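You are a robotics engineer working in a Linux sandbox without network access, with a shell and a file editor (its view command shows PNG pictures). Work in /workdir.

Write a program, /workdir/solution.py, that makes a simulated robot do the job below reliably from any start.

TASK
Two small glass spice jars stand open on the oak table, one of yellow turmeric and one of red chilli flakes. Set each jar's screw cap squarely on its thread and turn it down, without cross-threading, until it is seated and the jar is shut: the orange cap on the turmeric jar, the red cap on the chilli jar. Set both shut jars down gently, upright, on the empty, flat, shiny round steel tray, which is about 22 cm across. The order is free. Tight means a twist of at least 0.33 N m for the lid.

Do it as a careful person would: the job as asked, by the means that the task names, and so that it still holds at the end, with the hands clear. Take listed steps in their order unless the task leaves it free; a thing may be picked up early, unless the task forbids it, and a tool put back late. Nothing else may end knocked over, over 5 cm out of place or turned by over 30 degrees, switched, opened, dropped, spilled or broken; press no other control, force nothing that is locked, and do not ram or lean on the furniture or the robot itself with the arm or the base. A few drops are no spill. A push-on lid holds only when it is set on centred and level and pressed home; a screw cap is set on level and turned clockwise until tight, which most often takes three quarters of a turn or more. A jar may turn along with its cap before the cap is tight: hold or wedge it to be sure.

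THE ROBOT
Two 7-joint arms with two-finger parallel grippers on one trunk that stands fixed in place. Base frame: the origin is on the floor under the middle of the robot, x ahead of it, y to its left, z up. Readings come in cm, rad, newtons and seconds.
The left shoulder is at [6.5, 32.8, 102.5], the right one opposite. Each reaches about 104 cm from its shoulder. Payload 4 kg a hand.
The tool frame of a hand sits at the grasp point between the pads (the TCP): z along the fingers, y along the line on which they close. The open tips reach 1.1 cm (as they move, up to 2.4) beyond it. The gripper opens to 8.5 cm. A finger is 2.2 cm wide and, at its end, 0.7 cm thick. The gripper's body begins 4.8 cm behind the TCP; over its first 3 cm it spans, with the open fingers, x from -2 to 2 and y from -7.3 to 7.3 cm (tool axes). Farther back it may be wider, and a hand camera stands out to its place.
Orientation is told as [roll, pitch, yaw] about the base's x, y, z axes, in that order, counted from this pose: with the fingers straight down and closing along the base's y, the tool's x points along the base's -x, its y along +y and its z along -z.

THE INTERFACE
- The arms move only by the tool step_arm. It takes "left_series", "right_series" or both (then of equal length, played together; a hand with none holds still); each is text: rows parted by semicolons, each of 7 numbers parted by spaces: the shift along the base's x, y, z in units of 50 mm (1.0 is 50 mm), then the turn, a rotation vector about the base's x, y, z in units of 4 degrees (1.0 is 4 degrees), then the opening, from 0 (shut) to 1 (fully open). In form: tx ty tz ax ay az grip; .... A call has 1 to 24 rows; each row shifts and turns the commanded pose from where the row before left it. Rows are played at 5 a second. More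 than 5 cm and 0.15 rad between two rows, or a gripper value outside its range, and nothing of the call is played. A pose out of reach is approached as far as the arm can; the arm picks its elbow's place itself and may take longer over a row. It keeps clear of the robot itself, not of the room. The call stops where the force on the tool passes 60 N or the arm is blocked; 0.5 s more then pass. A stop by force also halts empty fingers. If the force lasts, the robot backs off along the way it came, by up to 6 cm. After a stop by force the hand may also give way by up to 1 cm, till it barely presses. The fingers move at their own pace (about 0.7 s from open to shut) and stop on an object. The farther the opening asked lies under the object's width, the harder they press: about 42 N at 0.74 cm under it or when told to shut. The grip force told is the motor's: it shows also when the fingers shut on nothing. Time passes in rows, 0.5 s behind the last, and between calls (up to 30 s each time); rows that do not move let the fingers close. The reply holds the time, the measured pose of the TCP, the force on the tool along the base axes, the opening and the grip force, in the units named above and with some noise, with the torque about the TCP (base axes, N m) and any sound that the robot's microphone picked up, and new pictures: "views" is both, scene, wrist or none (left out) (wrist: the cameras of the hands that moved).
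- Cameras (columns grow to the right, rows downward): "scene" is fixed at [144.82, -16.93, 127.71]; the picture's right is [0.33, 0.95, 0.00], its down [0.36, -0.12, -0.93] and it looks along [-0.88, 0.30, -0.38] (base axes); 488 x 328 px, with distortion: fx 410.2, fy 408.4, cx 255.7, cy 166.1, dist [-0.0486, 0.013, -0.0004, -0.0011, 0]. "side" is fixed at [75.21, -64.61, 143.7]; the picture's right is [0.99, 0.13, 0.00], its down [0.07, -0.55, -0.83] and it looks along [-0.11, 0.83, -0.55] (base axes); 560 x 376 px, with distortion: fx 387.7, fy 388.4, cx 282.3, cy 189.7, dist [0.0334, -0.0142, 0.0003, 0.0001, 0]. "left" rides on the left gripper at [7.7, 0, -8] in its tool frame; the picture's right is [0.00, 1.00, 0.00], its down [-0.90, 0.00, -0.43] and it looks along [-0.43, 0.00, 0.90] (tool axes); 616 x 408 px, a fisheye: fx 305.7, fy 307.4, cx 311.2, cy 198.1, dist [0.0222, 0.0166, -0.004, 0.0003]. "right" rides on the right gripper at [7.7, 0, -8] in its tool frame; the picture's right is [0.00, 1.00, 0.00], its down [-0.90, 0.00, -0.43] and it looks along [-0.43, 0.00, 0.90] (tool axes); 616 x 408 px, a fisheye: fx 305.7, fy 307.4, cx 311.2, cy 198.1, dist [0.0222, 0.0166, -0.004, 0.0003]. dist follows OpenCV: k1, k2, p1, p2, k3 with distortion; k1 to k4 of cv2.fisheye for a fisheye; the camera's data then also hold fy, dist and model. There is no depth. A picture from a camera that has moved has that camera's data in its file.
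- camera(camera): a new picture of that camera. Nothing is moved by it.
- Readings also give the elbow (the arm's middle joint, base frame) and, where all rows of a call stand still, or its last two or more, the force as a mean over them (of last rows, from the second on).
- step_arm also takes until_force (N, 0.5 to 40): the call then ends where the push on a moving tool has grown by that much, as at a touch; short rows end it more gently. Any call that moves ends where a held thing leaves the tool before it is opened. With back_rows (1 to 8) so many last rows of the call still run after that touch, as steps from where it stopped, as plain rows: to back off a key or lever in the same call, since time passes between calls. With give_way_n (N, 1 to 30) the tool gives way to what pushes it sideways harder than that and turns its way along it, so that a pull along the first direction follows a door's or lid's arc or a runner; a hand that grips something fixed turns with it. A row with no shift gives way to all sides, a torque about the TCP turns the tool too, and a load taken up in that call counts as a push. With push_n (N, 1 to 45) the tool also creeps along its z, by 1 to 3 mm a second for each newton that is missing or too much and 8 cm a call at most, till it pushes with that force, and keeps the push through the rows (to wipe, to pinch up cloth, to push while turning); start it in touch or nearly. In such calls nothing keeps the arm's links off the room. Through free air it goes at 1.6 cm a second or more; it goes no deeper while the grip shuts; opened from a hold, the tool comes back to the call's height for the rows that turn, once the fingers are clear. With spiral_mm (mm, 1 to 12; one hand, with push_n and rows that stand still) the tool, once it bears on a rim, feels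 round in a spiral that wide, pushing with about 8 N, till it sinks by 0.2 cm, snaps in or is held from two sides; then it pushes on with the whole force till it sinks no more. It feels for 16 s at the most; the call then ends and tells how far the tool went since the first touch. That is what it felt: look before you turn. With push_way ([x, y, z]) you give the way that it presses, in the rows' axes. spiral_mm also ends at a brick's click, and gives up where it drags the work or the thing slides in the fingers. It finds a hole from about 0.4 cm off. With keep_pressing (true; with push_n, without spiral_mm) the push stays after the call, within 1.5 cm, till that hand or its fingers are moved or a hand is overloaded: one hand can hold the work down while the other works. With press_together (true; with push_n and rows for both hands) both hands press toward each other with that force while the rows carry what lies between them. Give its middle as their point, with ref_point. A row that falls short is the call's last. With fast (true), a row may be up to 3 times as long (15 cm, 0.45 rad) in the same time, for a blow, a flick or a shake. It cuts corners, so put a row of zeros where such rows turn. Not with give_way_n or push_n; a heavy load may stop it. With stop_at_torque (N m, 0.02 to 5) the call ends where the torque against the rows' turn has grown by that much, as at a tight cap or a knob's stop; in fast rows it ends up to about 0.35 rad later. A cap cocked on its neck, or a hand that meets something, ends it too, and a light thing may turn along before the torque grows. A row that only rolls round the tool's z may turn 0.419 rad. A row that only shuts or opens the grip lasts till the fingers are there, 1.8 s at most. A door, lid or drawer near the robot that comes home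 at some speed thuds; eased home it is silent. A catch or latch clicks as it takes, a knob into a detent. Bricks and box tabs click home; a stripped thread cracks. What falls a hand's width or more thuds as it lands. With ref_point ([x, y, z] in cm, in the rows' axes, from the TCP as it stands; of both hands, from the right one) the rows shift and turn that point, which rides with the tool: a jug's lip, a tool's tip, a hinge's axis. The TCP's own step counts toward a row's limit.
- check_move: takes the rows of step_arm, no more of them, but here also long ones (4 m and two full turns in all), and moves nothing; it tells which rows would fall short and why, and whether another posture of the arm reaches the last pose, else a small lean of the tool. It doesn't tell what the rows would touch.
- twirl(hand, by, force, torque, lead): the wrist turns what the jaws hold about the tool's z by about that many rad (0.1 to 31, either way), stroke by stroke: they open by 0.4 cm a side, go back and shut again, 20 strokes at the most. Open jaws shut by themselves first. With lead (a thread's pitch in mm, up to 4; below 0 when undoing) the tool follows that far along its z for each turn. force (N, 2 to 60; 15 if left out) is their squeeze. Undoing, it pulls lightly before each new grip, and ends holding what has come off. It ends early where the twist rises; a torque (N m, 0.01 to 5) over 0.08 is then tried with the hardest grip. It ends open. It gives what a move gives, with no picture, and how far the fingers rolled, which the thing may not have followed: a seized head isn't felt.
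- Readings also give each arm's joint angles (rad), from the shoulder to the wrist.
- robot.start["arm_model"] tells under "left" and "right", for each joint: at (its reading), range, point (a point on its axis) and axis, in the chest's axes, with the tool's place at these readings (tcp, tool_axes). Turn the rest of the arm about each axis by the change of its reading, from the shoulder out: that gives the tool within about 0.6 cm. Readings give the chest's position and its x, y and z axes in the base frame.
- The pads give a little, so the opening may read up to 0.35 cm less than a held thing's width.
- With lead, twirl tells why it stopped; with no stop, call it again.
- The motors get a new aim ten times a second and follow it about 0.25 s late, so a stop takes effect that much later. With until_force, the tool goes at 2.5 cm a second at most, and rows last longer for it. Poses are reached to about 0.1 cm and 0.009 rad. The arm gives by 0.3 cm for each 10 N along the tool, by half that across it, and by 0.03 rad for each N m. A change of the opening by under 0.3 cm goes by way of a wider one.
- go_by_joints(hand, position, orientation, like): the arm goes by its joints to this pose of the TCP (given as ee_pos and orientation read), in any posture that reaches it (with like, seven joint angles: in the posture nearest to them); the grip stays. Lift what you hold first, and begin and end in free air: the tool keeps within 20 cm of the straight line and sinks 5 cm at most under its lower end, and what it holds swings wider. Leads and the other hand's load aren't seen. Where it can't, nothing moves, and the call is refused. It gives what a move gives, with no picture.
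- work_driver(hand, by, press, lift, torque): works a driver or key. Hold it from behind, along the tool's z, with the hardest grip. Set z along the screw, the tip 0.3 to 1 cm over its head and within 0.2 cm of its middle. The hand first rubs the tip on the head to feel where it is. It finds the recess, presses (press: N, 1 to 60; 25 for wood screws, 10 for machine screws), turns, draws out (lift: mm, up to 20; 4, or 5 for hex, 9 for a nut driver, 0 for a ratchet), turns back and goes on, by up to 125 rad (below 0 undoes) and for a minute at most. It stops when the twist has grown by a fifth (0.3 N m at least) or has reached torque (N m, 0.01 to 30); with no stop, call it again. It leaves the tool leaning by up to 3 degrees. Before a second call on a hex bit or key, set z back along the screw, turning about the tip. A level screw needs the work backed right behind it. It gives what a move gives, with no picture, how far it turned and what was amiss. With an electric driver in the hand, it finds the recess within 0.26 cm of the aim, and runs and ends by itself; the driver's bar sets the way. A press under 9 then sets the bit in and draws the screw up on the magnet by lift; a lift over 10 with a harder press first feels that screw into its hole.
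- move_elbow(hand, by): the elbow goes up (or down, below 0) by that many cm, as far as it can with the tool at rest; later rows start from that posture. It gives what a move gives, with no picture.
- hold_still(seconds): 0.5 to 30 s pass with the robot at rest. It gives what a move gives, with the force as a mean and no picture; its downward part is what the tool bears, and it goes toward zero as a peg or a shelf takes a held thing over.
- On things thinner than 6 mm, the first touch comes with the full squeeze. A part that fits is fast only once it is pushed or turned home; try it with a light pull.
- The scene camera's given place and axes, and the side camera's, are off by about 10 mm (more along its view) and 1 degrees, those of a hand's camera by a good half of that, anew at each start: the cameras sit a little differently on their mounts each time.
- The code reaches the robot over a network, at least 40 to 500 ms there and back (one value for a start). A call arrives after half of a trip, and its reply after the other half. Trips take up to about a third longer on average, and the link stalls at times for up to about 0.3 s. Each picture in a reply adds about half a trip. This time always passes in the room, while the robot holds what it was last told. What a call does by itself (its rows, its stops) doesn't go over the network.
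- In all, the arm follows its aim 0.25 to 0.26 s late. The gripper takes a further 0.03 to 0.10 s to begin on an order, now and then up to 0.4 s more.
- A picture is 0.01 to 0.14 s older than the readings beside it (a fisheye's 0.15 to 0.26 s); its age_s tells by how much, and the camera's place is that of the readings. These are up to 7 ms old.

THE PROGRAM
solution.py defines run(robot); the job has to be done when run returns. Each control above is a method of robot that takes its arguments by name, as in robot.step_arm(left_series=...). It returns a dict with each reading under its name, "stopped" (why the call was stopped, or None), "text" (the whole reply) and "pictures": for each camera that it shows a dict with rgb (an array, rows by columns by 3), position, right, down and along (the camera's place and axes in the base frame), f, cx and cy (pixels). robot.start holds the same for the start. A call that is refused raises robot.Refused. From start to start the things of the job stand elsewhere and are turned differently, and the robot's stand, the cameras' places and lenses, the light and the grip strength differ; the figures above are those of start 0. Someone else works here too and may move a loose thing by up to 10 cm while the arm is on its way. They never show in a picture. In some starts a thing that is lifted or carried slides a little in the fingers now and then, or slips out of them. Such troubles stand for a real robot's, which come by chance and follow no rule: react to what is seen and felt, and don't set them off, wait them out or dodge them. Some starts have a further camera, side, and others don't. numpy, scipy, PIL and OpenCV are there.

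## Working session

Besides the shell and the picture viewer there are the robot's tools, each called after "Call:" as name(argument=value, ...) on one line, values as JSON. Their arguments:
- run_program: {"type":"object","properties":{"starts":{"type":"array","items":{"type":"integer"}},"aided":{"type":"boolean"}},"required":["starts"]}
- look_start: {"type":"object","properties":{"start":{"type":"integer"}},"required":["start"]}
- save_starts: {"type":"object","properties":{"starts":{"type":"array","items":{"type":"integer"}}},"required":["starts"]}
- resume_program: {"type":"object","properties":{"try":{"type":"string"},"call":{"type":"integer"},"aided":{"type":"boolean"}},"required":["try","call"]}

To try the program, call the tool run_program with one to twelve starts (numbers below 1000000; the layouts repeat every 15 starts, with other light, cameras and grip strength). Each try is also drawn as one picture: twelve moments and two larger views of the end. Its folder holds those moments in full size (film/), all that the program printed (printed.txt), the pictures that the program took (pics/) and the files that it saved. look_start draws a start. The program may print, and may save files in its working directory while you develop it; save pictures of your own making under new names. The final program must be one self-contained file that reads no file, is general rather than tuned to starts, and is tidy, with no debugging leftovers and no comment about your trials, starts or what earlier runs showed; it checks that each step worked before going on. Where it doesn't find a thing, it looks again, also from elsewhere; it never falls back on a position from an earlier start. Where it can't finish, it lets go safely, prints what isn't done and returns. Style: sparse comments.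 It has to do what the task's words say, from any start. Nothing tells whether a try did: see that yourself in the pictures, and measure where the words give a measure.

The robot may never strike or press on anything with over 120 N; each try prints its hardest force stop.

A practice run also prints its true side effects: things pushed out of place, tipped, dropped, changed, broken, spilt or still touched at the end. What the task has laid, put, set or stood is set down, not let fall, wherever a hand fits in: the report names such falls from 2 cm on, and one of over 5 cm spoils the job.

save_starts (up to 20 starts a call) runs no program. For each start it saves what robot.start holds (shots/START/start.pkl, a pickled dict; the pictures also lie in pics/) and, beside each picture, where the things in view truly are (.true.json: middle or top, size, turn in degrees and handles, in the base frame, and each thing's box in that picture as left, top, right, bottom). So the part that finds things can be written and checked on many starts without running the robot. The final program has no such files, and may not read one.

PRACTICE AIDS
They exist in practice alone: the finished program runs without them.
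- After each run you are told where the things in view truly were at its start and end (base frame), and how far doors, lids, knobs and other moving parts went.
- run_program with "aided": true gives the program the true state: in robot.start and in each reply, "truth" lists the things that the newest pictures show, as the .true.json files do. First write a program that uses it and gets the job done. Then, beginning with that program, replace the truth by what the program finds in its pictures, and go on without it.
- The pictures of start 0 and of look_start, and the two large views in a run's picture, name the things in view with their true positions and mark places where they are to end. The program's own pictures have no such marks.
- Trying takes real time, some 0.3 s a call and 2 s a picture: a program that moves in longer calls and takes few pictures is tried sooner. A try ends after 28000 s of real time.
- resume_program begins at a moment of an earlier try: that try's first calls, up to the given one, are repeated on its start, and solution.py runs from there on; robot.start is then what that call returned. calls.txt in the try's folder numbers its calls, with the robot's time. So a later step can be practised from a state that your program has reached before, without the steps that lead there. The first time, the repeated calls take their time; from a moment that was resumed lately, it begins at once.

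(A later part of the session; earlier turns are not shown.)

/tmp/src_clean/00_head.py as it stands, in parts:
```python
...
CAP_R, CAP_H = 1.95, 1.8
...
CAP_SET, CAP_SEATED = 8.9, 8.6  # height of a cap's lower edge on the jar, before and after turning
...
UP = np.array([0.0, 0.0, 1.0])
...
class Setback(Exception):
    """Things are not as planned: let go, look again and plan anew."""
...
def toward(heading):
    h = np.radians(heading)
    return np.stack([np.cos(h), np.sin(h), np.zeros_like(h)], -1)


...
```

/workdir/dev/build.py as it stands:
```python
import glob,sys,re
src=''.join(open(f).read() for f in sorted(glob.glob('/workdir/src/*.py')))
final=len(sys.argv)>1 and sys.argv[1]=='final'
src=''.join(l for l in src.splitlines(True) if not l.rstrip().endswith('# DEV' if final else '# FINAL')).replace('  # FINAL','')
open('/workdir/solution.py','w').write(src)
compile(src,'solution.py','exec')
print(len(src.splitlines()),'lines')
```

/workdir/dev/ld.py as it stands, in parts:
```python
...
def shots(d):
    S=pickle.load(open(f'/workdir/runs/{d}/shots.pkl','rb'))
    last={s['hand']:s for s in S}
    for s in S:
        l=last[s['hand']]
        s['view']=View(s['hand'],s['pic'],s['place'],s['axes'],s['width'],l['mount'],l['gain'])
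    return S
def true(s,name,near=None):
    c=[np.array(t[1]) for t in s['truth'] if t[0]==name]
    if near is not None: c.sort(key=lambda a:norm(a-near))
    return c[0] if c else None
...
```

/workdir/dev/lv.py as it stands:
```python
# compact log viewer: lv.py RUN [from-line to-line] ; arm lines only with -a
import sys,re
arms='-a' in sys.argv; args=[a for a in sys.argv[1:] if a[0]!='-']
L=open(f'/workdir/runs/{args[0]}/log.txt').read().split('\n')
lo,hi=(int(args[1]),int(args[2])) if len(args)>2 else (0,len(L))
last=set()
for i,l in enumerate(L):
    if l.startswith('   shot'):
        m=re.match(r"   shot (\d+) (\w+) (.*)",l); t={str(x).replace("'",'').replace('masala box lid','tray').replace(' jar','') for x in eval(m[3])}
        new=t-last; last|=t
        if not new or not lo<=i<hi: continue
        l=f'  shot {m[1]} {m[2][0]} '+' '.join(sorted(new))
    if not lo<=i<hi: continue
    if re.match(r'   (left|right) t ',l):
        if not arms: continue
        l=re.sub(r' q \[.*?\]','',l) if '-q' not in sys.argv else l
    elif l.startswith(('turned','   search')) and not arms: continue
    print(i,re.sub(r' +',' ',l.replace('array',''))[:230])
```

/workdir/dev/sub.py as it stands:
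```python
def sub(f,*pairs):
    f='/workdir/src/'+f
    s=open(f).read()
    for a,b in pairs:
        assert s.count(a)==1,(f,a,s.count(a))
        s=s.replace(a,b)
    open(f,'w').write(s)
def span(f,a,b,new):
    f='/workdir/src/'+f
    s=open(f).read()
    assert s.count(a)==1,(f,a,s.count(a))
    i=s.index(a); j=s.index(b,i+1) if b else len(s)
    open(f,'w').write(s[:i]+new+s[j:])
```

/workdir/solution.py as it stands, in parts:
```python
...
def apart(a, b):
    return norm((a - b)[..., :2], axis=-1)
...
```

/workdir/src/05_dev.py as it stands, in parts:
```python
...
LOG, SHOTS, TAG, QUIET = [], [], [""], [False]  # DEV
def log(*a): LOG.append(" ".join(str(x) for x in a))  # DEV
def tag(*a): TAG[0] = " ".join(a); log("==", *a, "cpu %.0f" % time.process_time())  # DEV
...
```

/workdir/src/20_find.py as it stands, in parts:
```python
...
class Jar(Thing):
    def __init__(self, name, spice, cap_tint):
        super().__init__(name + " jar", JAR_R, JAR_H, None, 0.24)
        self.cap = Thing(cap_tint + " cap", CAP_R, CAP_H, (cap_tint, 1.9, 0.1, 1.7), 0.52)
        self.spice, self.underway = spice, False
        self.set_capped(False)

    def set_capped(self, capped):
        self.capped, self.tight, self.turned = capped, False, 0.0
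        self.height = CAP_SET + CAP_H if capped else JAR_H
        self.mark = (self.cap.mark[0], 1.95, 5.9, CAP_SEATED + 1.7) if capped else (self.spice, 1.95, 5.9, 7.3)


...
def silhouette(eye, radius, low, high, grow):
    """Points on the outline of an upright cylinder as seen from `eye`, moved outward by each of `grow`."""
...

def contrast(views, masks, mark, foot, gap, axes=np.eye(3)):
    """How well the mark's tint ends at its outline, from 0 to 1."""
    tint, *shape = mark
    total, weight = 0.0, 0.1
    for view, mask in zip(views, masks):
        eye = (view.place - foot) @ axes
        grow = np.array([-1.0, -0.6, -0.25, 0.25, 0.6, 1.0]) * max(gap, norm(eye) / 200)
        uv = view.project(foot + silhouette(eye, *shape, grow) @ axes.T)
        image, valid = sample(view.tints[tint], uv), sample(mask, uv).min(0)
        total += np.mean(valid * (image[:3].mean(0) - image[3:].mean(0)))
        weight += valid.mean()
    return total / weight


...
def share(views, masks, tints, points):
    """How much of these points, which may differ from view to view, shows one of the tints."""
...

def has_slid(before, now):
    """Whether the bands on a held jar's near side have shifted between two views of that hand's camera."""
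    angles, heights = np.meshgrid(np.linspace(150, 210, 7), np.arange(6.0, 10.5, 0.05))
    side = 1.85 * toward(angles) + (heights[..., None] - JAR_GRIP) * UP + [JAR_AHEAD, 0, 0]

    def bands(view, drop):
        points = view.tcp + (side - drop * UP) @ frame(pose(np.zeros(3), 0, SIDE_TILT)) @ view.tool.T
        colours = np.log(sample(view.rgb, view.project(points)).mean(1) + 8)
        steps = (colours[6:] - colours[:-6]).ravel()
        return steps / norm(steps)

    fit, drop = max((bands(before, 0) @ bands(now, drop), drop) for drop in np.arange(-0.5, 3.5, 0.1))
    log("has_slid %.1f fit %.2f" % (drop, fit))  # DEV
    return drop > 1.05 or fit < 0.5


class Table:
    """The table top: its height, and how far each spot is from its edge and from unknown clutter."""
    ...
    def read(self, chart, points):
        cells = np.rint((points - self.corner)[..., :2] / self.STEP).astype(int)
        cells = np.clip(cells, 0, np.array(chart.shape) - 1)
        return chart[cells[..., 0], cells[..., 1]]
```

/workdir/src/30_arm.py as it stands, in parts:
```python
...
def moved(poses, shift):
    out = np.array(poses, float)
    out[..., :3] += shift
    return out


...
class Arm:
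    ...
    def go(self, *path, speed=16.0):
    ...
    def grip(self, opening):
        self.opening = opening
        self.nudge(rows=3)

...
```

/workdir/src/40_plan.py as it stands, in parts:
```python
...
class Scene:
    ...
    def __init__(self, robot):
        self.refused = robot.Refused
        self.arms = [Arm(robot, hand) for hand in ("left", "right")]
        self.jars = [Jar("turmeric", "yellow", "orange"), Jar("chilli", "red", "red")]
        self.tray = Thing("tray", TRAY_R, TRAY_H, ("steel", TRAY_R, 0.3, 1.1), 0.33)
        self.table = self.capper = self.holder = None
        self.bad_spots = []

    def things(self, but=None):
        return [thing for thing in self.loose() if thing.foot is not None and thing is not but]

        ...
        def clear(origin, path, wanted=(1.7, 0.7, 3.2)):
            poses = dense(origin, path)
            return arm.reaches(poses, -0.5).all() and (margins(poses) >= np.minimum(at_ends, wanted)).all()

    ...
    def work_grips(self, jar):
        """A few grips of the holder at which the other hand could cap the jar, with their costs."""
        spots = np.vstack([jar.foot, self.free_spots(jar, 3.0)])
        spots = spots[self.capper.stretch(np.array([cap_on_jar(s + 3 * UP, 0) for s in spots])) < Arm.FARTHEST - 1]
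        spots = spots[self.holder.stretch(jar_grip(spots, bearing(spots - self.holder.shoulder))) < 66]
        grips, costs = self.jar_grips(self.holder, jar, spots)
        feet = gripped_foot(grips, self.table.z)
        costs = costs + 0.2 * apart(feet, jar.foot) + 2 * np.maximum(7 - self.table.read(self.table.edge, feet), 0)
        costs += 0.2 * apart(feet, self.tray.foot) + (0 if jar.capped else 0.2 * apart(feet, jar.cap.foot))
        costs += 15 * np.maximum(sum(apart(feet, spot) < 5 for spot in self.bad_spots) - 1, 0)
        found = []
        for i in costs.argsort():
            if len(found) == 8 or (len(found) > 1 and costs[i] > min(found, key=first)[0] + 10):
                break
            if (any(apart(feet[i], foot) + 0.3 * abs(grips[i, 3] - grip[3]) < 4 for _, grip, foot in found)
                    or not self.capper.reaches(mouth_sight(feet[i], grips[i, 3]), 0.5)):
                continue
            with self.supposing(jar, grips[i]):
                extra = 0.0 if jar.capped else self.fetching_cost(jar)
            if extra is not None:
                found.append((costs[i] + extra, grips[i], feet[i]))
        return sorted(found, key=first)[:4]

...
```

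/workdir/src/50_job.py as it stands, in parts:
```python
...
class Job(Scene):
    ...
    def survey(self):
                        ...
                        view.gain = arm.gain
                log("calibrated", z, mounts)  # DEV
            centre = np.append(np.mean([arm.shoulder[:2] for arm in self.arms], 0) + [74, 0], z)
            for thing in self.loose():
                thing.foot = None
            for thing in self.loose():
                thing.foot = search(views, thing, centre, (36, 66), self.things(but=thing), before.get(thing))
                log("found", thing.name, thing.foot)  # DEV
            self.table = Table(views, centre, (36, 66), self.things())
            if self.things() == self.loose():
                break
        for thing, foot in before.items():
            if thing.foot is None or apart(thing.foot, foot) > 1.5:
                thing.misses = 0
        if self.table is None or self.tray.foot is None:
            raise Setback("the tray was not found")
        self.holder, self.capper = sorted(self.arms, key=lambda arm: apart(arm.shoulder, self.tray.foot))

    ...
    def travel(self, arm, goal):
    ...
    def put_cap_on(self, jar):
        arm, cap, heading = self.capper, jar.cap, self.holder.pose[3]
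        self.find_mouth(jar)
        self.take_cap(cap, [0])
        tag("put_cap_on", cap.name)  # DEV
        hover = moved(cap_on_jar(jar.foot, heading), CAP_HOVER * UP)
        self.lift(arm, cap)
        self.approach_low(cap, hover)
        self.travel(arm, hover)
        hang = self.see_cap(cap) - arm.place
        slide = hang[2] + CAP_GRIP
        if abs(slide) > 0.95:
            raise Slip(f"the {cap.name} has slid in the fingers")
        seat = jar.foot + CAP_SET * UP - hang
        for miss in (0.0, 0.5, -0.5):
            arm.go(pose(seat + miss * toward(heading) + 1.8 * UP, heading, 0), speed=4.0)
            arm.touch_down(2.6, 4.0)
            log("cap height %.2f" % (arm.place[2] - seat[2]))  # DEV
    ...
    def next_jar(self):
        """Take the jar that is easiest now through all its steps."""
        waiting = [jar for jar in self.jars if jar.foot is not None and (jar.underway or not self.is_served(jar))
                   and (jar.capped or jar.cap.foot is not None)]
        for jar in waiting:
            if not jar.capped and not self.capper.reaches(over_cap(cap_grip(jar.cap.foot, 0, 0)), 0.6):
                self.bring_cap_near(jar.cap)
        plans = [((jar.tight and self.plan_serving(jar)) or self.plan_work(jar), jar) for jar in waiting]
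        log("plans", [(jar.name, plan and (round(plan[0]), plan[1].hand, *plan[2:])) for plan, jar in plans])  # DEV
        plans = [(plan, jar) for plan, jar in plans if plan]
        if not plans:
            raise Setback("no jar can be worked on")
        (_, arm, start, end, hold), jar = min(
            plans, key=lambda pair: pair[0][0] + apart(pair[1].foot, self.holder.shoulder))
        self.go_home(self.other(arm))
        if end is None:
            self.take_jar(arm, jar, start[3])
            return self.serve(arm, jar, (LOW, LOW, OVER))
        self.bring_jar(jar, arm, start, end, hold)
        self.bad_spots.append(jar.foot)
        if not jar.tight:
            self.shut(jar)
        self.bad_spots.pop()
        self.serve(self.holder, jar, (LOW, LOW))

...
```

```bash
cd /workdir && cp -r src src_bak_0610 && cat > /tmp/e.py <<'E'
exec(open('dev/sub.py').read())
sub('20_find.py',
 ("def contrast(views, masks, mark, foot, gap, axes=np.eye(3)):","def contrast(views, masks, mark, foot, gap):"),
 ("eye = (view.place - foot) @ axes","eye = view.place - foot"),
 ("silhouette(eye, *shape, grow) @ axes.T)","silhouette(eye, *shape, grow))"),
 ("def has_slid(before, now):\n",
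  '''def wears_cap(views, jar):
    """Whether the jar's cap lies on its mouth."""
    top = jar.foot + (CAP_SET + CAP_H) * UP + 1.3 * toward(np.arange(0.0, 360, 20))
    log("wears_cap", jar.name, share(views, [view.clear for view in views], jar.cap.mark[:1], [top] * len(views)))  # DEV
    return share(views, [view.clear for view in views], jar.cap.mark[:1], [top] * len(views)) > 0.7


def has_slid(before, now):
'''),
 ("np.arange(-0.5, 3.5, 0.1))","np.arange(-1.0, 3.5, 0.1))"),
 ("return drop > 1.05 or fit < 0.5","return not -0.35 < drop < 1.05 or fit < 0.5"),
 ('''"""Whether the bands on a held jar's near side have shifted between two views of that hand's camera."""''',
  '''"""Whether the bands on a held jar have shifted between two views of that hand: it has sunk, or leans."""'''))
sub('50_job.py',
 ("""            self.table = Table(views, centre, (36, 66), self.things())
""","""            for jar in self.jars:
                if not jar.capped and jar.cap.foot is None and jar.foot is not None and wears_cap(views, jar):
                    jar.set_capped(True)
            self.table = Table(views, centre, (36, 66), self.things())
"""))
E
python3 /tmp/e.py && cat > /tmp/a.py <<'E'
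exec(open('dev/ld.py').read())
import os
for d in sorted(os.listdir('runs')):
    if not d.startswith(('022','021')) or not os.path.exists(f'runs/{d}/shots.pkl'): continue
    S=shots(d)
    L=open(f'runs/{d}/log.txt').read()
    z=float(L.split('calibrated ')[1].split()[0])
    out=[]
    sv=[s for s in S if s['tag']=='survey']
    for grp in (sv[:8],sv[-8:]):
        views=[s['view'] for s in grp]
        for name,sp,ct in (('turmeric','yellow','orange'),('chilli','red','red')):
            c=next((true(s,name+' jar') for s in grp if true(s,name+' jar') is not None),None)
            if c is None: out.append(-1); continue
            j=Jar(name,sp,ct); j.foot=np.append(c[:2],z)
            LOG.clear(); wears_cap(views,j); out.append(round(float(LOG[-1].split()[-1]),2))
    print(d,out)
E
python3 /tmp/a.py
```

```text
021_start38 [0.22, 0.21, 0.91, 0.98]
021_start48 [0.09, 0.02, 0.86, 0.99]
021_start52 [0.21, 0.18, 0.91, 0.91]
021_start53 [0.27, 0.17, 0.74, 0.97]
021_start54 [0.08, 0.11, 0.92, 0.99]
021_start55 [0.0, 0.08, 0.98, 0.98]
021_start56 [0.09, 0.27, 0.91, 0.93]
021_start57 [0.11, 0.02, 0.98, 0.96]
021_start58 [0.01, 0.0, 0.99, 0.98]
021_start59 [0.02, 0.16, 0.97, 0.97]
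021_start63 [0.1, 0.02, 0.67, 0.98]
021_start68 [0.3, 0.18, 0.72, 0.96]
022_start55 [0.0, 0.08, 0.98, 0.98]
022_start57 [0.11, 0.02, 0.97, 0.93]
022_start58 [0.01, 0.0, 0.98, 0.98]
022_start59 [0.02, 0.16, 0.97, 0.96]
022_start60 [0.16, 0.0, 0.89, 0.99]
022_start61 [0.21, 0.0, 0.81, 0.98]
022_start62 [0.03, 0.03, 0.72, 0.93]
022_start64 [0.25, 0.07, 0.96, 0.97]
022_start65 [0.08, 0.12, 0.98, 0.99]
022_start66 [0.2, 0.2, 0.99, 0.99]
022_start67 [0.19, 0.18, 0.95, 0.95]
022_start69 [0.03, 0.04, 0.94, 0.98]
```

```bash
cd /workdir && cat > /tmp/e.py <<'E'
exec(open('dev/sub.py').read())
sub('20_find.py',("[top] * len(views)) > 0.7","[top] * len(views)) > 0.5"))
E
python3 /tmp/e.py && rm -rf /tmp/src_clean && cp -r src /tmp/src_clean && cat > src/06_fault.py <<'E'
FAULTS = set(["hover", "midway"])  # DEV
def fault(name, arm):  # DEV
    if name in FAULTS and (name == "hover" or "hover" not in FAULTS):  # DEV
        FAULTS.discard(name); log("FAULT", name); print("FAULT", name)  # DEV
        if name == "midway": arm.go(moved(arm.pose, 8 * UP), speed=8.0)  # DEV
        arm.grip(4.2); arm.grip(0.0)  # DEV
        raise Setback("dropped on purpose")  # DEV
E
cat > /tmp/e.py <<'E'
exec(open('dev/sub.py').read())
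sub('50_job.py',("        self.travel(arm, hover)\n","        fault('midway', arm)  # DEV\n        self.travel(arm, hover)\n        fault('hover', arm)  # DEV\n"))
E
python3 /tmp/e.py && python3 dev/build.py
```

```text
1458 lines
```

Call:
run_program(starts=[70,71,72,73,74,75], aided=true)

```text
start 70: the program ran to its end; ended at 651 s after 356 calls; force stops 0; side effects: none; picture: runs/023_start70/film.png
truly, at the start (base frame, cm): turmeric jar middle [93.2, 2.2, 90.0], turned -101.0 degrees; chilli jar middle [86.8, -18.0, 90.0], turned -77.0 degrees; masala box lid middle [67.1, -16.7, 85.6], turned -78.0 degrees; lid middle [68.0, 20.0, 85.9], turned -90.0 degrees; lid middle [68.0, 6.0, 85.9], turned -90.0 degrees
truly, at the end (base frame, cm): turmeric jar middle [70.1, -21.5, 90.2], turned -122.0 degrees; chilli jar middle [62.2, -17.0, 90.2], turned -55.0 degrees; masala box lid middle [67.1, -16.7, 85.6], turned -78.0 degrees; lid middle [70.1, -21.5, 94.7], turned 1.0 degrees; lid middle [62.2, -17.0, 94.7], turned 90.0 degrees
FAULT hover
Trying again: dropped on purpose
turmeric jar turned 263 twist 0.45
Trying again: the turmeric jar touched something on its way
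FAULT midway
Trying again: dropped on purpose
chilli jar turned 263 twist 0.51

start 71: the program ran to its end; ended at 587 s after 320 calls; force stops 0; side effects: none; picture: runs/023_start71/film.png
truly, at the start (base frame, cm): turmeric jar middle [79.1, 26.4, 90.0], turned -134.0 degrees; chilli jar middle [67.3, 24.1, 90.0], turned 41.0 degrees; masala box lid middle [74.8, -18.9, 85.6], turned -108.0 degrees; lid middle [63.0, 1.0, 85.9], turned -90.0 degrees; lid middle [63.0, 15.0, 85.9], turned -90.0 degrees
truly, at the end (base frame, cm): turmeric jar middle [70.5, -16.4, 90.2], turned -151.0 degrees; chilli jar middle [77.3, -23.7, 90.2], turned 1.0 degrees; masala box lid middle [74.8, -18.9, 85.6], turned -108.0 degrees; lid middle [77.3, -23.7, 94.7], turned 38.0 degrees; lid middle [70.5, -16.4, 94.7], turned 46.0 degrees; wooden tikki presser middle [88.0, -38.5, 90.8], turned -90.0 degrees
FAULT hover
Trying again: dropped on purpose
chilli jar turned 263 twist 0.49
FAULT midway
Trying again: dropped on purpose
turmeric jar turned 272 twist 0.53

start 72: the program ran to its end; ended at 851 s after 427 calls; force stops 0; side effects: spice jar/cap on the floor; picture: runs/023_start72/film.png
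truly, at the start (base frame, cm): turmeric jar middle [72.9, -7.9, 90.0], turned 100.0 degrees; chilli jar middle [85.8, 12.6, 90.0], turned 72.0 degrees; masala box lid middle [68.5, -32.5, 85.6], turned 15.0 degrees; lid middle [68.0, 15.0, 85.9], turned -90.0 degrees; lid middle [68.0, 1.0, 85.9], turned -90.0 degrees
truly, at the end (base frame, cm): turmeric jar middle [64.5, 24.2, 90.0], turned 87.0 degrees; chilli jar middle [71.3, -37.8, 90.2], turned 16.0 degrees; masala box lid middle [68.5, -32.5, 85.6], turned 15.0 degrees; lid middle [71.3, -37.8, 94.7], turned 70.0 degrees
Trying again: the turmeric jar touched something on its way
FAULT hover
Trying again: dropped on purpose
Trying again: the chilli jar touched something on its way
Trying again: the chilli jar touched something on its way
FAULT midway
Trying again: dropped on purpose
chilli jar turned 261 twist 0.45
Trying again: no jar can be worked on
Trying again: no jar can be worked on
Trying again: no jar can be worked on
Trying again: no jar can be worked on
Not done: the turmeric jar is not shut and on the tray

start 73: the program ran to its end; ended at 1061 s after 476 calls; force stops 0; side effects: none; picture: runs/023_start73/film.png
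truly, at the start (base frame, cm): turmeric jar middle [87.0, 27.4, 90.0], turned 138.0 degrees; chilli jar middle [87.7, 7.6, 90.0], turned -60.0 degrees; masala box lid middle [77.4, -10.4, 85.6], turned -97.0 degrees; lid middle [73.0, 6.0, 85.9], turned -90.0 degrees
truly, at the end (base frame, cm): turmeric jar middle [68.2, 24.3, 90.0], turned 122.0 degrees; chilli jar middle [87.7, 7.6, 90.0], turned -60.0 degrees; masala box lid middle [81.3, -18.8, 85.6], turned -100.0 degrees; lid middle [71.8, 32.6, 85.9], turned -119.0 degrees; wooden tikki presser middle [98.0, -33.5, 90.8], turned -90.0 degrees
Trying again: the tray is not where it was
FAULT hover
Trying again: dropped on purpose
FAULT midway
Trying again: dropped on purpose
Trying again: the orange cap does not go on
Trying again: the orange cap does not go on
Trying again: the orange cap does not go on
Trying again: the orange cap does not go on
Not done: the turmeric jar is not shut and on the tray
Not done: the chilli jar is not shut and on the tray

start 74: the program ran to its end; ended at 1022 s after 406 calls; force stops 0; side effects: none; picture: runs/023_start74/film.png
truly, at the start (base frame, cm): turmeric jar middle [86.7, 14.2, 90.0], turned 170.0 degrees; chilli jar middle [80.0, 22.9, 90.0], turned 27.0 degrees; masala box lid middle [69.9, -32.2, 85.6], turned -4.0 degrees; lid middle [68.0, 15.0, 85.9], turned -90.0 degrees; lid middle [68.0, 1.0, 85.9], turned -90.0 degrees
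truly, at the end (base frame, cm): turmeric jar middle [86.7, 14.2, 90.0], turned 170.0 degrees; chilli jar middle [62.4, 42.3, 90.0], turned 17.0 degrees; masala box lid middle [69.9, -32.2, 85.6], turned -4.0 degrees; wooden tikki presser middle [93.0, -38.5, 90.8], turned -90.0 degrees; lid middle [59.6, 21.2, 85.9], turned -89.0 degrees; lid middle [68.0, 15.0, 85.9], turned -90.0 degrees
FAULT hover
Trying again: dropped on purpose
FAULT midway
Trying again: dropped on purpose
Trying again: the red cap does not go on
Trying again: the red cap does not go on
Trying again: the red cap does not go on
Trying again: the red cap does not go on
Not done: the turmeric jar is not shut and on the tray
Not done: the chilli jar is not shut and on the tray

start 75: the program ran to its end; ended at 773 s after 413 calls; force stops 0; side effects: none; picture: runs/023_start75/film.png
truly, at the start (base frame, cm): turmeric jar middle [69.3, 40.6, 90.0], turned 144.0 degrees; chilli jar middle [89.9, 18.3, 90.0], turned 117.0 degrees; masala box lid middle [79.1, -9.8, 85.6], turned 91.0 degrees; lid middle [68.0, 6.0, 85.9], turned -90.0 degrees; lid middle [68.0, 20.0, 85.9], turned -90.0 degrees
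truly, at the end (base frame, cm): turmeric jar middle [82.5, -14.5, 90.2], turned 109.0 degrees; chilli jar middle [76.7, -9.8, 90.2], turned 92.0 degrees; masala box lid middle [79.1, -9.8, 85.6], turned 91.0 degrees; lid middle [76.7, -9.8, 94.7], turned 74.0 degrees; lid middle [82.5, -14.5, 94.7], turned 4.0 degrees
FAULT hover
Trying again: dropped on purpose
turmeric jar turned 12 twist 0.58
Trying again: the orange cap did not take the thread
FAULT midway
Trying again: dropped on purpose
turmeric jar turned 268 twist 0.52
chilli jar turned 261 twist 0.45
```

```bash
cd /workdir && for r in 70 71 72 73 74 75; do echo "--- $r"; python3 dev/lv.py 023_start$r | grep -E "FAULT|shot.*lid|wears|found .* cap|SETBACK" | grep -A4 FAULT | cut -c1-170; done
```

```text
--- 70
98 FAULT hover
101 SETBACK dropped on purpose
109  shot 18 l (lid, [62.3, 12.2, 94.7], -61.0, 0)
149 found orange cap None
156 found red cap [65.89 6.16 85.09]
--
372 FAULT midway
376 SETBACK dropped on purpose
385  shot 60 l (lid, [65.9, 6.3, 85.9], -89.0, 0)
425 found red cap [66.08 6.38 85.09]
464  shot 77 l (lid, [64.2, 18.1, 97.5], 8.0, 0)
--- 71
89 FAULT hover
92 SETBACK dropped on purpose
101  shot 17 l (chilli, [64.0, 24.2, 90.0], 41.0, 0) (lid, [64.0, 24.2, 94.7], -22.0, 0)
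139 found orange cap [63.11 15.12 85.05]
146 found red cap None
--
323 FAULT midway
327 SETBACK dropped on purpose
336  shot 48 l (lid, [61.9, 13.0, 85.9], -89.0, 0)
374 found orange cap [62. 13.11 85.05]
414  shot 65 l (lid, [60.2, -2.0, 97.3], -39.0, 0)
--- 72
126 FAULT hover
129 SETBACK dropped on purpose
177 found orange cap None
184 found red cap [66.18 3.74 85.15]
185 wears_cap turmeric jar 0.26609513
--
313 FAULT midway
317 SETBACK dropped on purpose
328  shot 57 l (lid, [66.2, 3.9, 85.9], -91.0, 0)
366 found orange cap None
373 found red cap [66.11 3.77 85.15]
--- 73
181 FAULT hover
184 SETBACK dropped on purpose
193  shot 30 l (lid, [64.1, 32.0, 85.9], -138.0, 180)
229 found orange cap [63.94 31.85 85.13]
236 found red cap [67.65 9.92 85.13]
275 FAULT midway
279 SETBACK dropped on purpose
288  shot 47 l (lid, [71.8, 33.2, 85.9], -136.0, 180)
324 found orange cap [71.71 33.01 85.13]
332 found red cap [67.65 9.88 85.13]
--- 74
103 FAULT hover
106 SETBACK dropped on purpose
115  shot 18 l (lid, [59.6, 22.2, 85.9], -97.0, 180)
153 found orange cap [67.9 14.79 85.17]
159 found red cap [59.47 22. 85.17]
204 FAULT midway
208 SETBACK dropped on purpose
217  shot 37 l (lid, [59.6, 21.9, 85.9], -93.0, 180)
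255 found orange cap [67.88 14.83 85.17]
262 found red cap [59.53 21.69 85.17]
--- 75
103 FAULT hover
106 SETBACK dropped on purpose
115  shot 18 l (lid, [63.5, 43.0, 95.2], -23.0, 40) (turmeric, [64.3, 42.4, 90.0], 147.0, 0)
158 found orange cap None
165 found red cap [66.23 5.99 85.12]
--
314 FAULT midway
318 SETBACK dropped on purpose
328  shot 45 l (lid, [68.3, 20.6, 85.9], -85.0, 0)
366 found orange cap [68.28 20.76 85.12]
373 found red cap [66.24 6. 85.12]
```

```bash
cd /workdir && cat > /tmp/a.py <<'E'
import glob,re
for f in sorted(glob.glob('runs/0[12]*/log.txt')):
    L=open(f).read().split('\n')
    for i,l in enumerate(L):
        if l.startswith('touched at') and float(l.split()[-1])>2:
            # walk back to the lift
            rows=[]
            for k in range(i-1,max(i-40,0),-1):
                m=re.match(r'   (left|right) t ([\d.]+) \[(.*?)\].* w ([\d.]+) ([\d.]+)',L[k])
                if L[k].startswith('=='): tag=L[k]; break
                if m: rows.append((m[1][0],float(m[2]),[float(x) for x in m[3].split()],float(m[4]),float(m[5])))
            rows=rows[::-1]; h=rows[-1][0]; rows=[r for r in rows if r[0]==h]
            print(f.split('/')[1],tag[3:22],' '.join(f'{r[1]-rows[0][1]:.1f}s/{r[4]:.0f}N' for r in rows))
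E
python3 /tmp/a.py
```

```text
014_start2 carry turmeric jar  0.0s/35N 3.4s/1N 4.5s/36N
015_start25 serve turmeric jar  0.0s/36N 2.4s/36N 3.5s/36N
015_start25 serve turmeric jar  0.0s/38N 3.4s/38N 5.2s/39N 8.0s/39N
015_start26 serve turmeric jar  0.0s/32N 3.6s/0N 4.9s/33N
015_start29 carry chilli jar cp 0.0s/22N 7.3s/22N 8.7s/22N
015_start29 serve chilli jar cp 0.0s/23N 3.6s/0N 4.7s/22N
017_start32 carry chilli jar cp 0.0s/33N 2.6s/0N 4.1s/33N
017_start32 carry turmeric jar  0.0s/33N 1.9s/0N 3.4s/33N
017_start33 serve turmeric jar  0.0s/35N 1.0s/35N 2.1s/34N
017_start33 serve turmeric jar  0.0s/34N 1.0s/34N 2.1s/34N
018_start33 carry chilli jar cp 0.0s/34N 1.0s/35N 2.2s/34N
018_start33 carry chilli jar cp 0.0s/35N 2.7s/0N 3.9s/34N
019_start33 carry chilli jar cp 0.0s/35N 2.0s/0N 3.2s/35N
019_start33 carry chilli jar cp 0.0s/34N 1.9s/35N 3.1s/35N
021_start55 carry turmeric jar  0.0s/41N 1.4s/0N 2.8s/40N
021_start55 serve turmeric jar  0.0s/40N 10.6s/40N 12.8s/40N
021_start57 serve chilli jar cp 0.0s/45N 0.9s/44N 1.8s/44N
021_start57 serve chilli jar cp 0.0s/44N 1.0s/44N 2.1s/44N
021_start58 carry turmeric jar  0.0s/39N 8.5s/38N 10.2s/38N
021_start58 serve turmeric jar  0.0s/39N 14.1s/39N 15.8s/39N 18.5s/39N
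021_start59 serve chilli jar cp 0.0s/31N 1.4s/30N 3.0s/30N
022_start58 serve turmeric jar  0.0s/39N 1.5s/0N 2.7s/38N
022_start60 carry turmeric jar  0.0s/32N 1.8s/0N 3.2s/32N
022_start61 serve chilli jar cp 0.0s/34N 1.7s/34N 3.0s/34N
022_start66 carry turmeric jar  0.0s/26N 0.9s/25N 2.1s/26N
023_start70 serve turmeric jar  0.0s/39N 1.1s/38N 2.1s/38N
023_start72 carry turmeric jar  0.0s/39N 7.3s/38N 10.0s/39N 12.2s/0N 13.6s/38N
023_start72 carry chilli jar cp 0.0s/38N 1.1s/38N 2.4s/39N
023_start72 carry chilli jar cp 0.0s/39N 3.0s/1N 4.4s/38N
```

```bash
cd /workdir && rm -rf src && cp -r /tmp/src_clean src && cat > /tmp/e.py <<'E'
exec(open('dev/sub.py').read())
sub('20_find.py',("self.spice, self.underway = spice, False","self.spice, self.underway, self.bad_spots = spice, False, []"),
 ('''    log("wears_cap", jar.name, share(views, [view.clear for view in views], jar.cap.mark[:1], [top] * len(views)))  # DEV\n''',''))
sub('40_plan.py',("        self.bad_spots = []\n",""),("for spot in self.bad_spots","for spot in jar.bad_spots"))
sub('50_job.py',("self.bad_spots.append(jar.foot)","jar.bad_spots.append(jar.foot)"),("self.bad_spots.pop()","jar.bad_spots.pop()"),
 ("""        plans = [(plan, jar) for plan, jar in plans if plan]
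        if not plans:
            raise Setback("no jar can be worked on")
        (_, arm, start, end, hold), jar = min(
            plans, key=lambda pair: pair[0][0] + apart(pair[1].foot, self.holder.shoulder))
""","""        plans = [(plan[0] + apart(jar.foot, self.holder.shoulder) + 30 * len(jar.bad_spots) ** 2, jar, *plan[1:])
                 for plan, jar in plans if plan]
        if not plans:
            raise Setback("no jar can be worked on")
        _, jar, arm, start, end, hold = min(plans, key=first)
"""))
E
python3 /tmp/e.py && python3 dev/build.py final && awk 'length>119' solution.py; grep -nE "log\(|tag\(|pickle|truth|DEV|FINAL|snap|open\(" solution.py; python3 -m pyflakes solution.py 2>&1 | head; python3 - <<'E'
import ast,re
s=open('/workdir/solution.py').read()
t=ast.parse(s)
names=[n.name for n in ast.walk(t) if isinstance(n,(ast.FunctionDef,ast.ClassDef))]
consts=re.findall(r'\b[A-Z][A-Z_]{2,}\b',s)
for n in sorted(set(names+consts)):
    if len(re.findall(r'\b'+n+r'\b',s))<2: print('unused?',n)
E
grep -n "#" solution.py
```

```text
1401 lines
189:        grey = np.log(sample(self.rgb.astype(np.float32).mean(2), uv) + 8)
469:        colours = np.log(sample(view.rgb, view.project(points)).mean(1) + 8)
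1266:                self.swing_open(middle + 35 * way)
1279:    def swing_open(self, heading):
1291:        self.swing_open(self.holder.pose[3])
1298:        self.swing_open(self.holder.pose[3])
python3.13: No module named pyflakes
unused? BORDER_CONSTANT
unused? CC_STAT_AREA
unused? INTER_LINEAR
unused? MORPH_CLOSE
unused? MORPH_ELLIPSE
unused? TCP
unused? TM_CCOEFF_NORMED
unused? run
20:CAP_SET, CAP_SEATED = 8.9, 8.6  # height of a cap's lower edge on the jar, before and after turning
22:SIDE_TILT, JAR_GRIP, JAR_AHEAD = 70.0, 5.0, 0.5  # a jar's grip: lean, height, and lead of its axis
28:LOW, OVER, ANY_WAY = range(3)  # kinds of path, from the best to the last resort
64:# ---------------------------------------------------------------- pictures
109:    # Glare makes the caps pale, but leaves their hue.
195:# ---------------------------------------------------------------- camera mounts and table height
271:# ---------------------------------------------------------------- finding things
496:        # Whatever stands above the top makes the views disagree about its grain.
516:# ---------------------------------------------------------------- the arms
517:# A pose is (x, y, z, heading, tilt): the fingers lean by `tilt` from straight down toward `heading`.
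573:    LEVEL = np.diag([-1.0, 1.0, -1.0])  # the tool's axes at zero roll, pitch and yaw
574:    HAND, NEAREST, FARTHEST = 31.0, 26.5, 72.0  # from the TCP to the wrist; from the shoulder to the wrist
667:# ---------------------------------------------------------------- planning
953:# ---------------------------------------------------------------- the job
955:# Poses for looking round, from the left shoulder; the right arm takes their mirror images.
962:    # ---- looking
1056:    # ---- moving and gripping
1195:    # ---- capping
1305:    # ---- serving
```

Call:
run_program(starts=[100,101,102,103,104,105,106,107,108,109,110,111])

```text
start 100: the program ran to its end; ended at 408 s after 230 calls; force stops 0; side effects: none; picture: runs/024_start100/film.png
truly, at the start (base frame, cm): turmeric jar middle [93.2, 2.2, 90.0], turned -101.0 degrees; chilli jar middle [86.8, -18.0, 90.0], turned -77.0 degrees; masala box lid middle [67.1, -16.7, 85.6], turned -78.0 degrees; lid middle [68.0, 6.0, 85.9], turned -90.0 degrees; lid middle [68.0, 20.0, 85.9], turned -90.0 degrees
truly, at the end (base frame, cm): turmeric jar middle [70.0, -21.4, 90.2], turned -112.0 degrees; chilli jar middle [61.8, -16.6, 90.2], turned -118.0 degrees; masala box lid middle [67.1, -16.7, 85.6], turned -78.0 degrees; lid middle [70.0, -21.4, 94.7], turned 29.0 degrees; lid middle [61.8, -16.6, 94.7], turned 64.0 degrees

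start 101: the program ran to its end; ended at 386 s after 234 calls; force stops 0; side effects: none; picture: runs/024_start101/film.png
truly, at the start (base frame, cm): turmeric jar middle [79.1, 26.4, 90.0], turned -134.0 degrees; chilli jar middle [67.3, 24.1, 90.0], turned 41.0 degrees; masala box lid middle [74.8, -18.9, 85.6], turned -108.0 degrees; lid middle [63.0, 1.0, 85.9], turned -90.0 degrees; lid middle [63.0, 15.0, 85.9], turned -90.0 degrees
truly, at the end (base frame, cm): turmeric jar middle [72.8, -14.3, 90.2], turned -157.0 degrees; chilli jar middle [77.7, -23.8, 90.2], turned -8.0 degrees; masala box lid middle [74.8, -18.9, 85.6], turned -108.0 degrees; lid middle [77.7, -23.8, 94.7], turned 47.0 degrees; lid middle [72.8, -14.3, 94.7], turned 42.0 degrees; wooden tikki presser middle [88.0, -38.5, 90.8], turned -90.0 degrees

start 102: the program ran to its end; ended at 471 s after 257 calls; force stops 0; side effects: none; picture: runs/024_start102/film.png
truly, at the start (base frame, cm): turmeric jar middle [72.9, -7.9, 90.0], turned 100.0 degrees; chilli jar middle [85.8, 12.6, 90.0], turned 72.0 degrees; masala box lid middle [68.5, -32.5, 85.6], turned 15.0 degrees; lid middle [68.0, 1.0, 85.9], turned -90.0 degrees; lid middle [68.0, 15.0, 85.9], turned -90.0 degrees
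truly, at the end (base frame, cm): turmeric jar middle [71.5, -37.6, 90.2], turned 72.0 degrees; chilli jar middle [65.8, -32.8, 90.2], turned 44.0 degrees; masala box lid middle [68.5, -32.5, 85.6], turned 15.0 degrees; lid middle [65.8, -32.8, 94.7], turned 44.0 degrees; lid middle [71.5, -37.6, 94.7], turned 65.0 degrees
Trying again: the chilli jar has slid in the fingers

start 103: the program ran to its end; ended at 421 s after 257 calls; force stops 0; side effects: none; picture: runs/024_start103/film.png
truly, at the start (base frame, cm): turmeric jar middle [87.0, 27.4, 90.0], turned 138.0 degrees; chilli jar middle [87.7, 7.6, 90.0], turned -60.0 degrees; masala box lid middle [77.4, -10.4, 85.6], turned -97.0 degrees; lid middle [73.0, 20.0, 85.9], turned -90.0 degrees; lid middle [73.0, 6.0, 85.9], turned -90.0 degrees
truly, at the end (base frame, cm): turmeric jar middle [80.3, -15.2, 90.2], turned 127.0 degrees; chilli jar middle [73.0, -13.2, 90.2], turned -71.0 degrees; masala box lid middle [77.4, -10.4, 85.6], turned -97.0 degrees; lid middle [73.0, -13.2, 94.7], turned 93.0 degrees; lid middle [80.3, -15.2, 94.7], turned 94.0 degrees

start 104: the program ran to its end; ended at 477 s after 238 calls; force stops 0; side effects: none; picture: runs/024_start104/film.png
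truly, at the start (base frame, cm): turmeric jar middle [86.7, 14.2, 90.0], turned 170.0 degrees; chilli jar middle [80.0, 22.9, 90.0], turned 27.0 degrees; masala box lid middle [69.9, -32.2, 85.6], turned -4.0 degrees; lid middle [68.0, 15.0, 85.9], turned -90.0 degrees; lid middle [68.0, 1.0, 85.9], turned -90.0 degrees
truly, at the end (base frame, cm): turmeric jar middle [72.9, -37.1, 90.2], turned 126.0 degrees; chilli jar middle [67.4, -32.5, 90.2], turned -11.0 degrees; masala box lid middle [69.9, -32.2, 85.6], turned -4.0 degrees; lid middle [67.4, -32.5, 94.7], turned 85.0 degrees; lid middle [72.9, -37.1, 94.7], turned 37.0 degrees

start 105: the program ran to its end; ended at 580 s after 317 calls; force stops 0; side effects: none; picture: runs/024_start105/film.png
truly, at the start (base frame, cm): turmeric jar middle [69.3, 40.6, 90.0], turned 144.0 degrees; chilli jar middle [89.9, 18.3, 90.0], turned 117.0 degrees; masala box lid middle [79.1, -9.8, 85.6], turned 91.0 degrees; lid middle [68.0, 20.0, 85.9], turned -90.0 degrees; lid middle [68.0, 6.0, 85.9], turned -90.0 degrees
truly, at the end (base frame, cm): turmeric jar middle [81.9, -14.5, 90.2], turned 119.0 degrees; chilli jar middle [74.9, -7.2, 90.2], turned 96.0 degrees; masala box lid middle [79.1, -9.8, 85.6], turned 91.0 degrees; lid middle [81.9, -14.5, 94.7], turned 63.0 degrees
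Trying again: the turmeric jar touched something on its way
Trying again: the turmeric jar touched something on its way
Trying again: the turmeric jar touched something on its way
Trying again: the chilli jar touched something on its way
Trying again: the chilli jar touched something on its way

start 106: the program ran to its end; ended at 565 s after 285 calls; force stops 0; side effects: none; picture: runs/024_start106/film.png
truly, at the start (base frame, cm): turmeric jar middle [72.6, 30.6, 90.0], turned -121.0 degrees; chilli jar middle [94.2, 1.0, 90.0], turned 27.0 degrees; masala box lid middle [71.9, -17.6, 85.6], turned -117.0 degrees; lid middle [68.0, 15.0, 85.9], turned -90.0 degrees; lid middle [68.0, 1.0, 85.9], turned -90.0 degrees
truly, at the end (base frame, cm): turmeric jar middle [75.0, -22.7, 90.2], turned -156.0 degrees; chilli jar middle [70.3, -13.2, 90.2], turned 18.0 degrees; masala box lid middle [71.9, -17.6, 85.6], turned -117.0 degrees; lid middle [75.0, -22.7, 94.7], turned 31.0 degrees; lid middle [70.3, -13.2, 94.7], turned 89.0 degrees
Trying again: the red cap cannot be gripped

start 107: the program ran to its end; ended at 479 s after 240 calls; force stops 0; side effects: none; picture: runs/024_start107/film.png
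truly, at the start (base frame, cm): turmeric jar middle [78.9, 47.2, 90.0], turned 127.0 degrees; chilli jar middle [87.5, 1.2, 90.0], turned 13.0 degrees; masala box lid middle [66.5, -11.0, 85.6], turned 90.0 degrees; lid middle [68.0, 11.0, 85.9], turned -90.0 degrees
truly, at the end (base frame, cm): turmeric jar middle [61.5, -11.1, 90.2], turned 79.0 degrees; chilli jar middle [69.5, -15.8, 90.2], turned 4.0 degrees; masala box lid middle [66.5, -11.0, 85.6], turned 90.0 degrees; lid middle [69.5, -15.8, 94.7], turned 61.0 degrees; lid middle [61.5, -11.1, 94.7], turned -9.0 degrees

start 108: the program ran to its end; ended at 393 s after 228 calls; force stops 0; side effects: none; picture: runs/024_start108/film.png
truly, at the start (base frame, cm): turmeric jar middle [79.6, 25.7, 90.0], turned 112.0 degrees; chilli jar middle [81.3, 2.9, 90.0], turned 70.0 degrees; masala box lid middle [62.2, -15.4, 85.6], turned 171.0 degrees; lid middle [63.0, 20.0, 85.9], turned -90.0 degrees; lid middle [63.0, 6.0, 85.9], turned -90.0 degrees
truly, at the end (base frame, cm): turmeric jar middle [65.4, -20.1, 90.2], turned 86.0 degrees; chilli jar middle [59.9, -10.8, 90.2], turned 67.0 degrees; masala box lid middle [62.2, -15.4, 85.6], turned 171.0 degrees; lid middle [65.4, -20.1, 94.7], turned 3.0 degrees; lid middle [59.9, -10.8, 94.7], turned 74.0 degrees; wooden tikki presser middle [88.0, -33.5, 90.8], turned -90.0 degrees

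start 109: the program ran to its end; ended at 411 s after 236 calls; force stops 0; side effects: none; picture: runs/024_start109/film.png
truly, at the start (base frame, cm): turmeric jar middle [59.6, 34.0, 90.0], turned 11.0 degrees; chilli jar middle [76.8, 12.9, 90.0], turned -168.0 degrees; masala box lid middle [65.1, -19.0, 85.6], turned -164.0 degrees; lid middle [63.0, 20.0, 85.9], turned -90.0 degrees; lid middle [63.0, 6.0, 85.9], turned -90.0 degrees
truly, at the end (base frame, cm): turmeric jar middle [62.8, -14.3, 90.2], turned -23.0 degrees; chilli jar middle [67.8, -23.9, 90.2], turned 170.0 degrees; masala box lid middle [65.1, -19.0, 85.6], turned -164.0 degrees; lid middle [67.8, -23.9, 94.7], turned 2.0 degrees; lid middle [62.8, -14.3, 94.7], turned 40.0 degrees; wooden tikki presser middle [88.0, -33.5, 90.8], turned -90.0 degrees

start 110: the program ran to its end; ended at 379 s after 237 calls; force stops 0; side effects: none; picture: runs/024_start110/film.png
truly, at the start (base frame, cm): turmeric jar middle [75.7, 42.3, 90.0], turned 2.0 degrees; chilli jar middle [74.0, 11.2, 90.0], turned -102.0 degrees; masala box lid middle [69.8, -7.5, 85.6], turned 111.0 degrees; lid middle [68.0, 11.0, 85.9], turned -90.0 degrees; lid middle [68.0, 25.0, 85.9], turned -90.0 degrees
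truly, at the end (base frame, cm): turmeric jar middle [65.5, -5.0, 90.2], turned -37.0 degrees; chilli jar middle [73.0, -12.0, 90.2], turned -118.0 degrees; masala box lid middle [69.8, -7.5, 85.6], turned 111.0 degrees; lid middle [73.0, -12.0, 94.7], turned 64.0 degrees; lid middle [65.5, -5.0, 94.7], turned -4.0 degrees

start 111: the program ran to its end; ended at 397 s after 228 calls; force stops 0; side effects: none; picture: runs/024_start111/film.png
truly, at the start (base frame, cm): turmeric jar middle [58.8, 31.6, 90.0], turned 1.0 degrees; chilli jar middle [74.5, 15.2, 90.0], turned 14.0 degrees; masala box lid middle [63.7, -12.8, 85.6], turned -54.0 degrees; lid middle [63.0, 25.0, 85.9], turned -90.0 degrees; lid middle [63.0, 11.0, 85.9], turned -90.0 degrees
truly, at the end (base frame, cm): turmeric jar middle [66.6, -17.7, 90.2], turned -31.0 degrees; chilli jar middle [61.3, -8.3, 90.2], turned 4.0 degrees; masala box lid middle [63.7, -12.8, 85.6], turned -54.0 degrees; lid middle [66.6, -17.7, 94.7], turned 21.0 degrees; lid middle [61.3, -8.3, 94.7], turned 9.0 degrees
```

View /workdir/runs/024_start105/film.png

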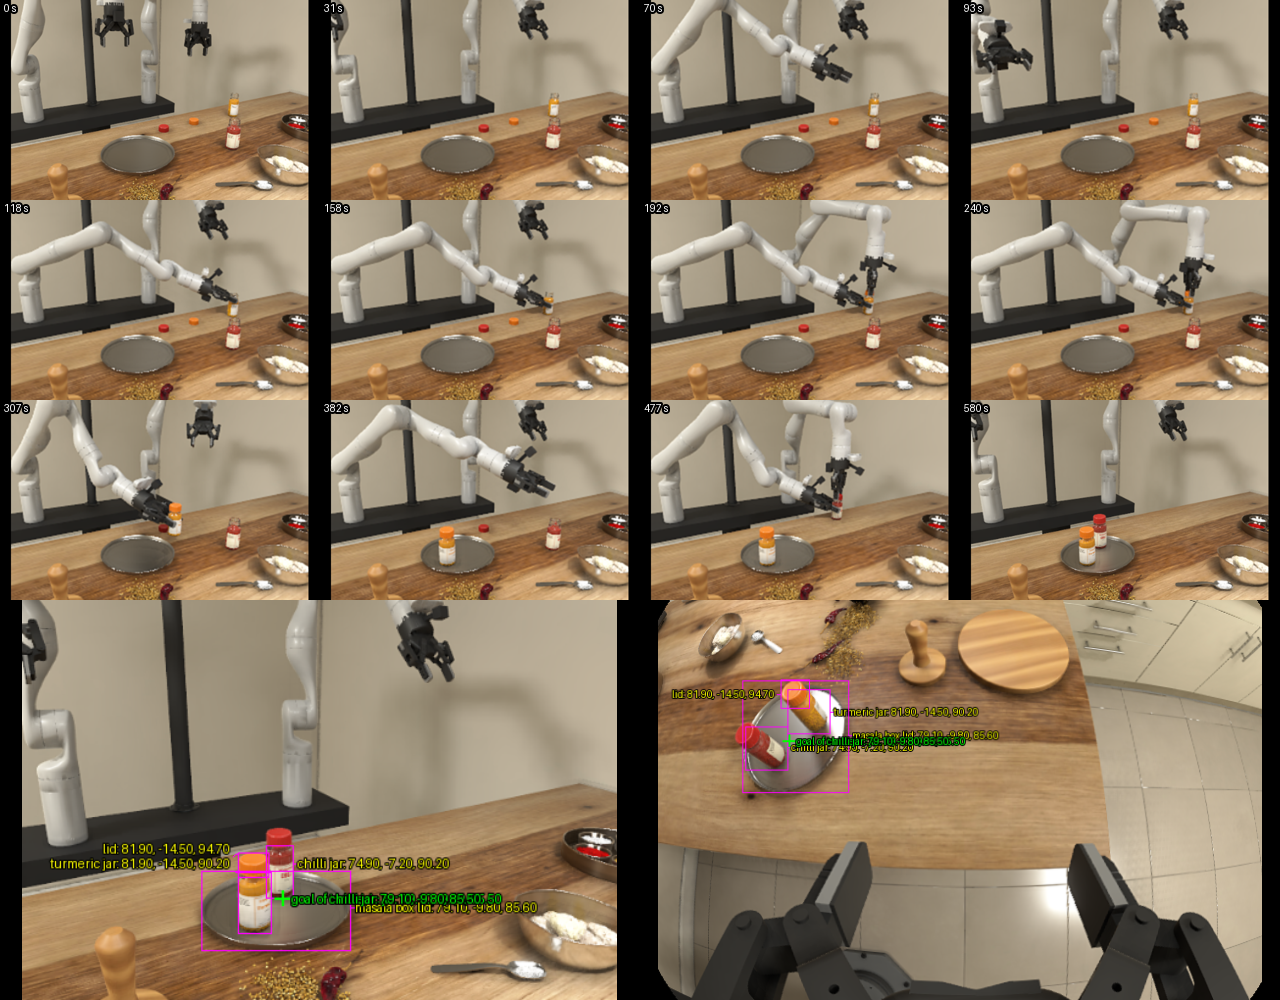

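```bash
cd /workdir && ls runs/024_start105/film runs/024_start105/pics | head -30 | tr '\n' ' '; echo; head -c 1500 runs/024_start106/calls.txt; echo; grep -n -E "until_force|stopped" runs/024_start105/calls.txt | head -5 | cut -c1-250
```

```text
runs/024_start105/film: 00_0s.png 01_31s.png 02_70s.png 03_93s.png 04_118s.png 05_158s.png 06_192s.png 07_240s.png 08_307s.png 09_382s.png 10_477s.png 11_580s.png  runs/024_start105/pics: 000_left.json 000_left.png 000_right.json 000_right.png 000_scene.json 000_scene.png 000_side.json 000_side.png 004_left.json 004_left.png 006_left.json 006_left.png 009_left.json 009_left.png 011_left.json 
1 8.2 s go_by_joints
2 9.9 s step_arm
3 10.2 s camera
4 12.8 s step_arm
5 13.1 s camera
6 15.9 s step_arm
7 16.2 s camera
8 20.8 s step_arm
9 21.3 s camera
10 24.6 s step_arm
11 31.4 s go_by_joints
12 33.1 s step_arm
13 33.4 s camera
14 35.8 s step_arm
15 36.1 s camera
16 39.0 s step_arm
17 39.3 s camera
18 43.9 s step_arm
19 44.3 s camera
20 47.5 s step_arm
21 62.1 s step_arm
22 62.4 s camera
23 64.9 s step_arm
24 66.7 s step_arm
25 68.2 s step_arm
26 69.7 s step_arm
27 72.6 s step_arm
28 74.3 s step_arm
29 76.1 s step_arm
30 81.2 s step_arm
31 89.0 s go_by_joints
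32 90.5 s step_arm
33 96.3 s step_arm
34 98.0 s step_arm
35 98.3 s camera
36 100.1 s step_arm
37 100.5 s camera
38 102.7 s step_arm
39 104.7 s step_arm
40 105.1 s camera
41 105.7 s camera
42 107.5 s step_arm
43 111.8 s step_arm
44 112.1 s camera
45 112.6 s camera
46 113.1 s camera
47 117.1 s step_arm
48 118.7 s step_arm
49 120.4 s step_arm
50 124.2 s step_arm
51 124.5 s camera
52 129.6 s step_arm
53 130.0 s camera
54 132.2 s step_arm
55 134.1 s step_arm
56 135.5 s step_arm
57 141.3 s step_arm
58 142.4 s step_arm
59 142.7 s camera
60 143.2 s camera
61 145.0 s step_arm
62 146.8 s step_arm
63 153.7 s step_arm
64 154.1 s camera
65 154.6 s camera
66 156.5 s step_arm
67 157.8 s step_arm
68 159.6 s step_arm
69 160.9 s step_arm
70 162.2 s step_arm
71 163.5 s step_arm
72 165.1 s step_arm
73 167.1 s step_arm
74 169.2 s step_arm
75 170.4 s step_arm
76 171.6 s step_arm
77 172.9 s step_arm
78 174.1 s step_arm
79 175.4 s step_ar
```

```bash
cd /workdir && cat > dev/ends.py <<'E'
import sys,glob,cv2,numpy as np
ims=[]
for d in sorted(glob.glob(f'runs/{sys.argv[1]}_start*')):
    im=cv2.imread(sorted(glob.glob(d+'/film/*.png'))[-1]); h,w=im.shape[:2]
    im=cv2.resize(im[int(.4*h):,int(.1*w):int(.72*w)],(420,274),interpolation=cv2.INTER_CUBIC)
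    cv2.putText(im,d.split('start')[1],(4,20),0,.7,(255,255,255),2); ims.append(im)
while len(ims)%3: ims.append(0*ims[0])
cv2.imwrite('/tmp/ends.png',np.vstack([np.hstack(ims[i:i+3]) for i in range(0,len(ims),3)]))
E
python3 dev/ends.py 024
```

```text
(no output)
```

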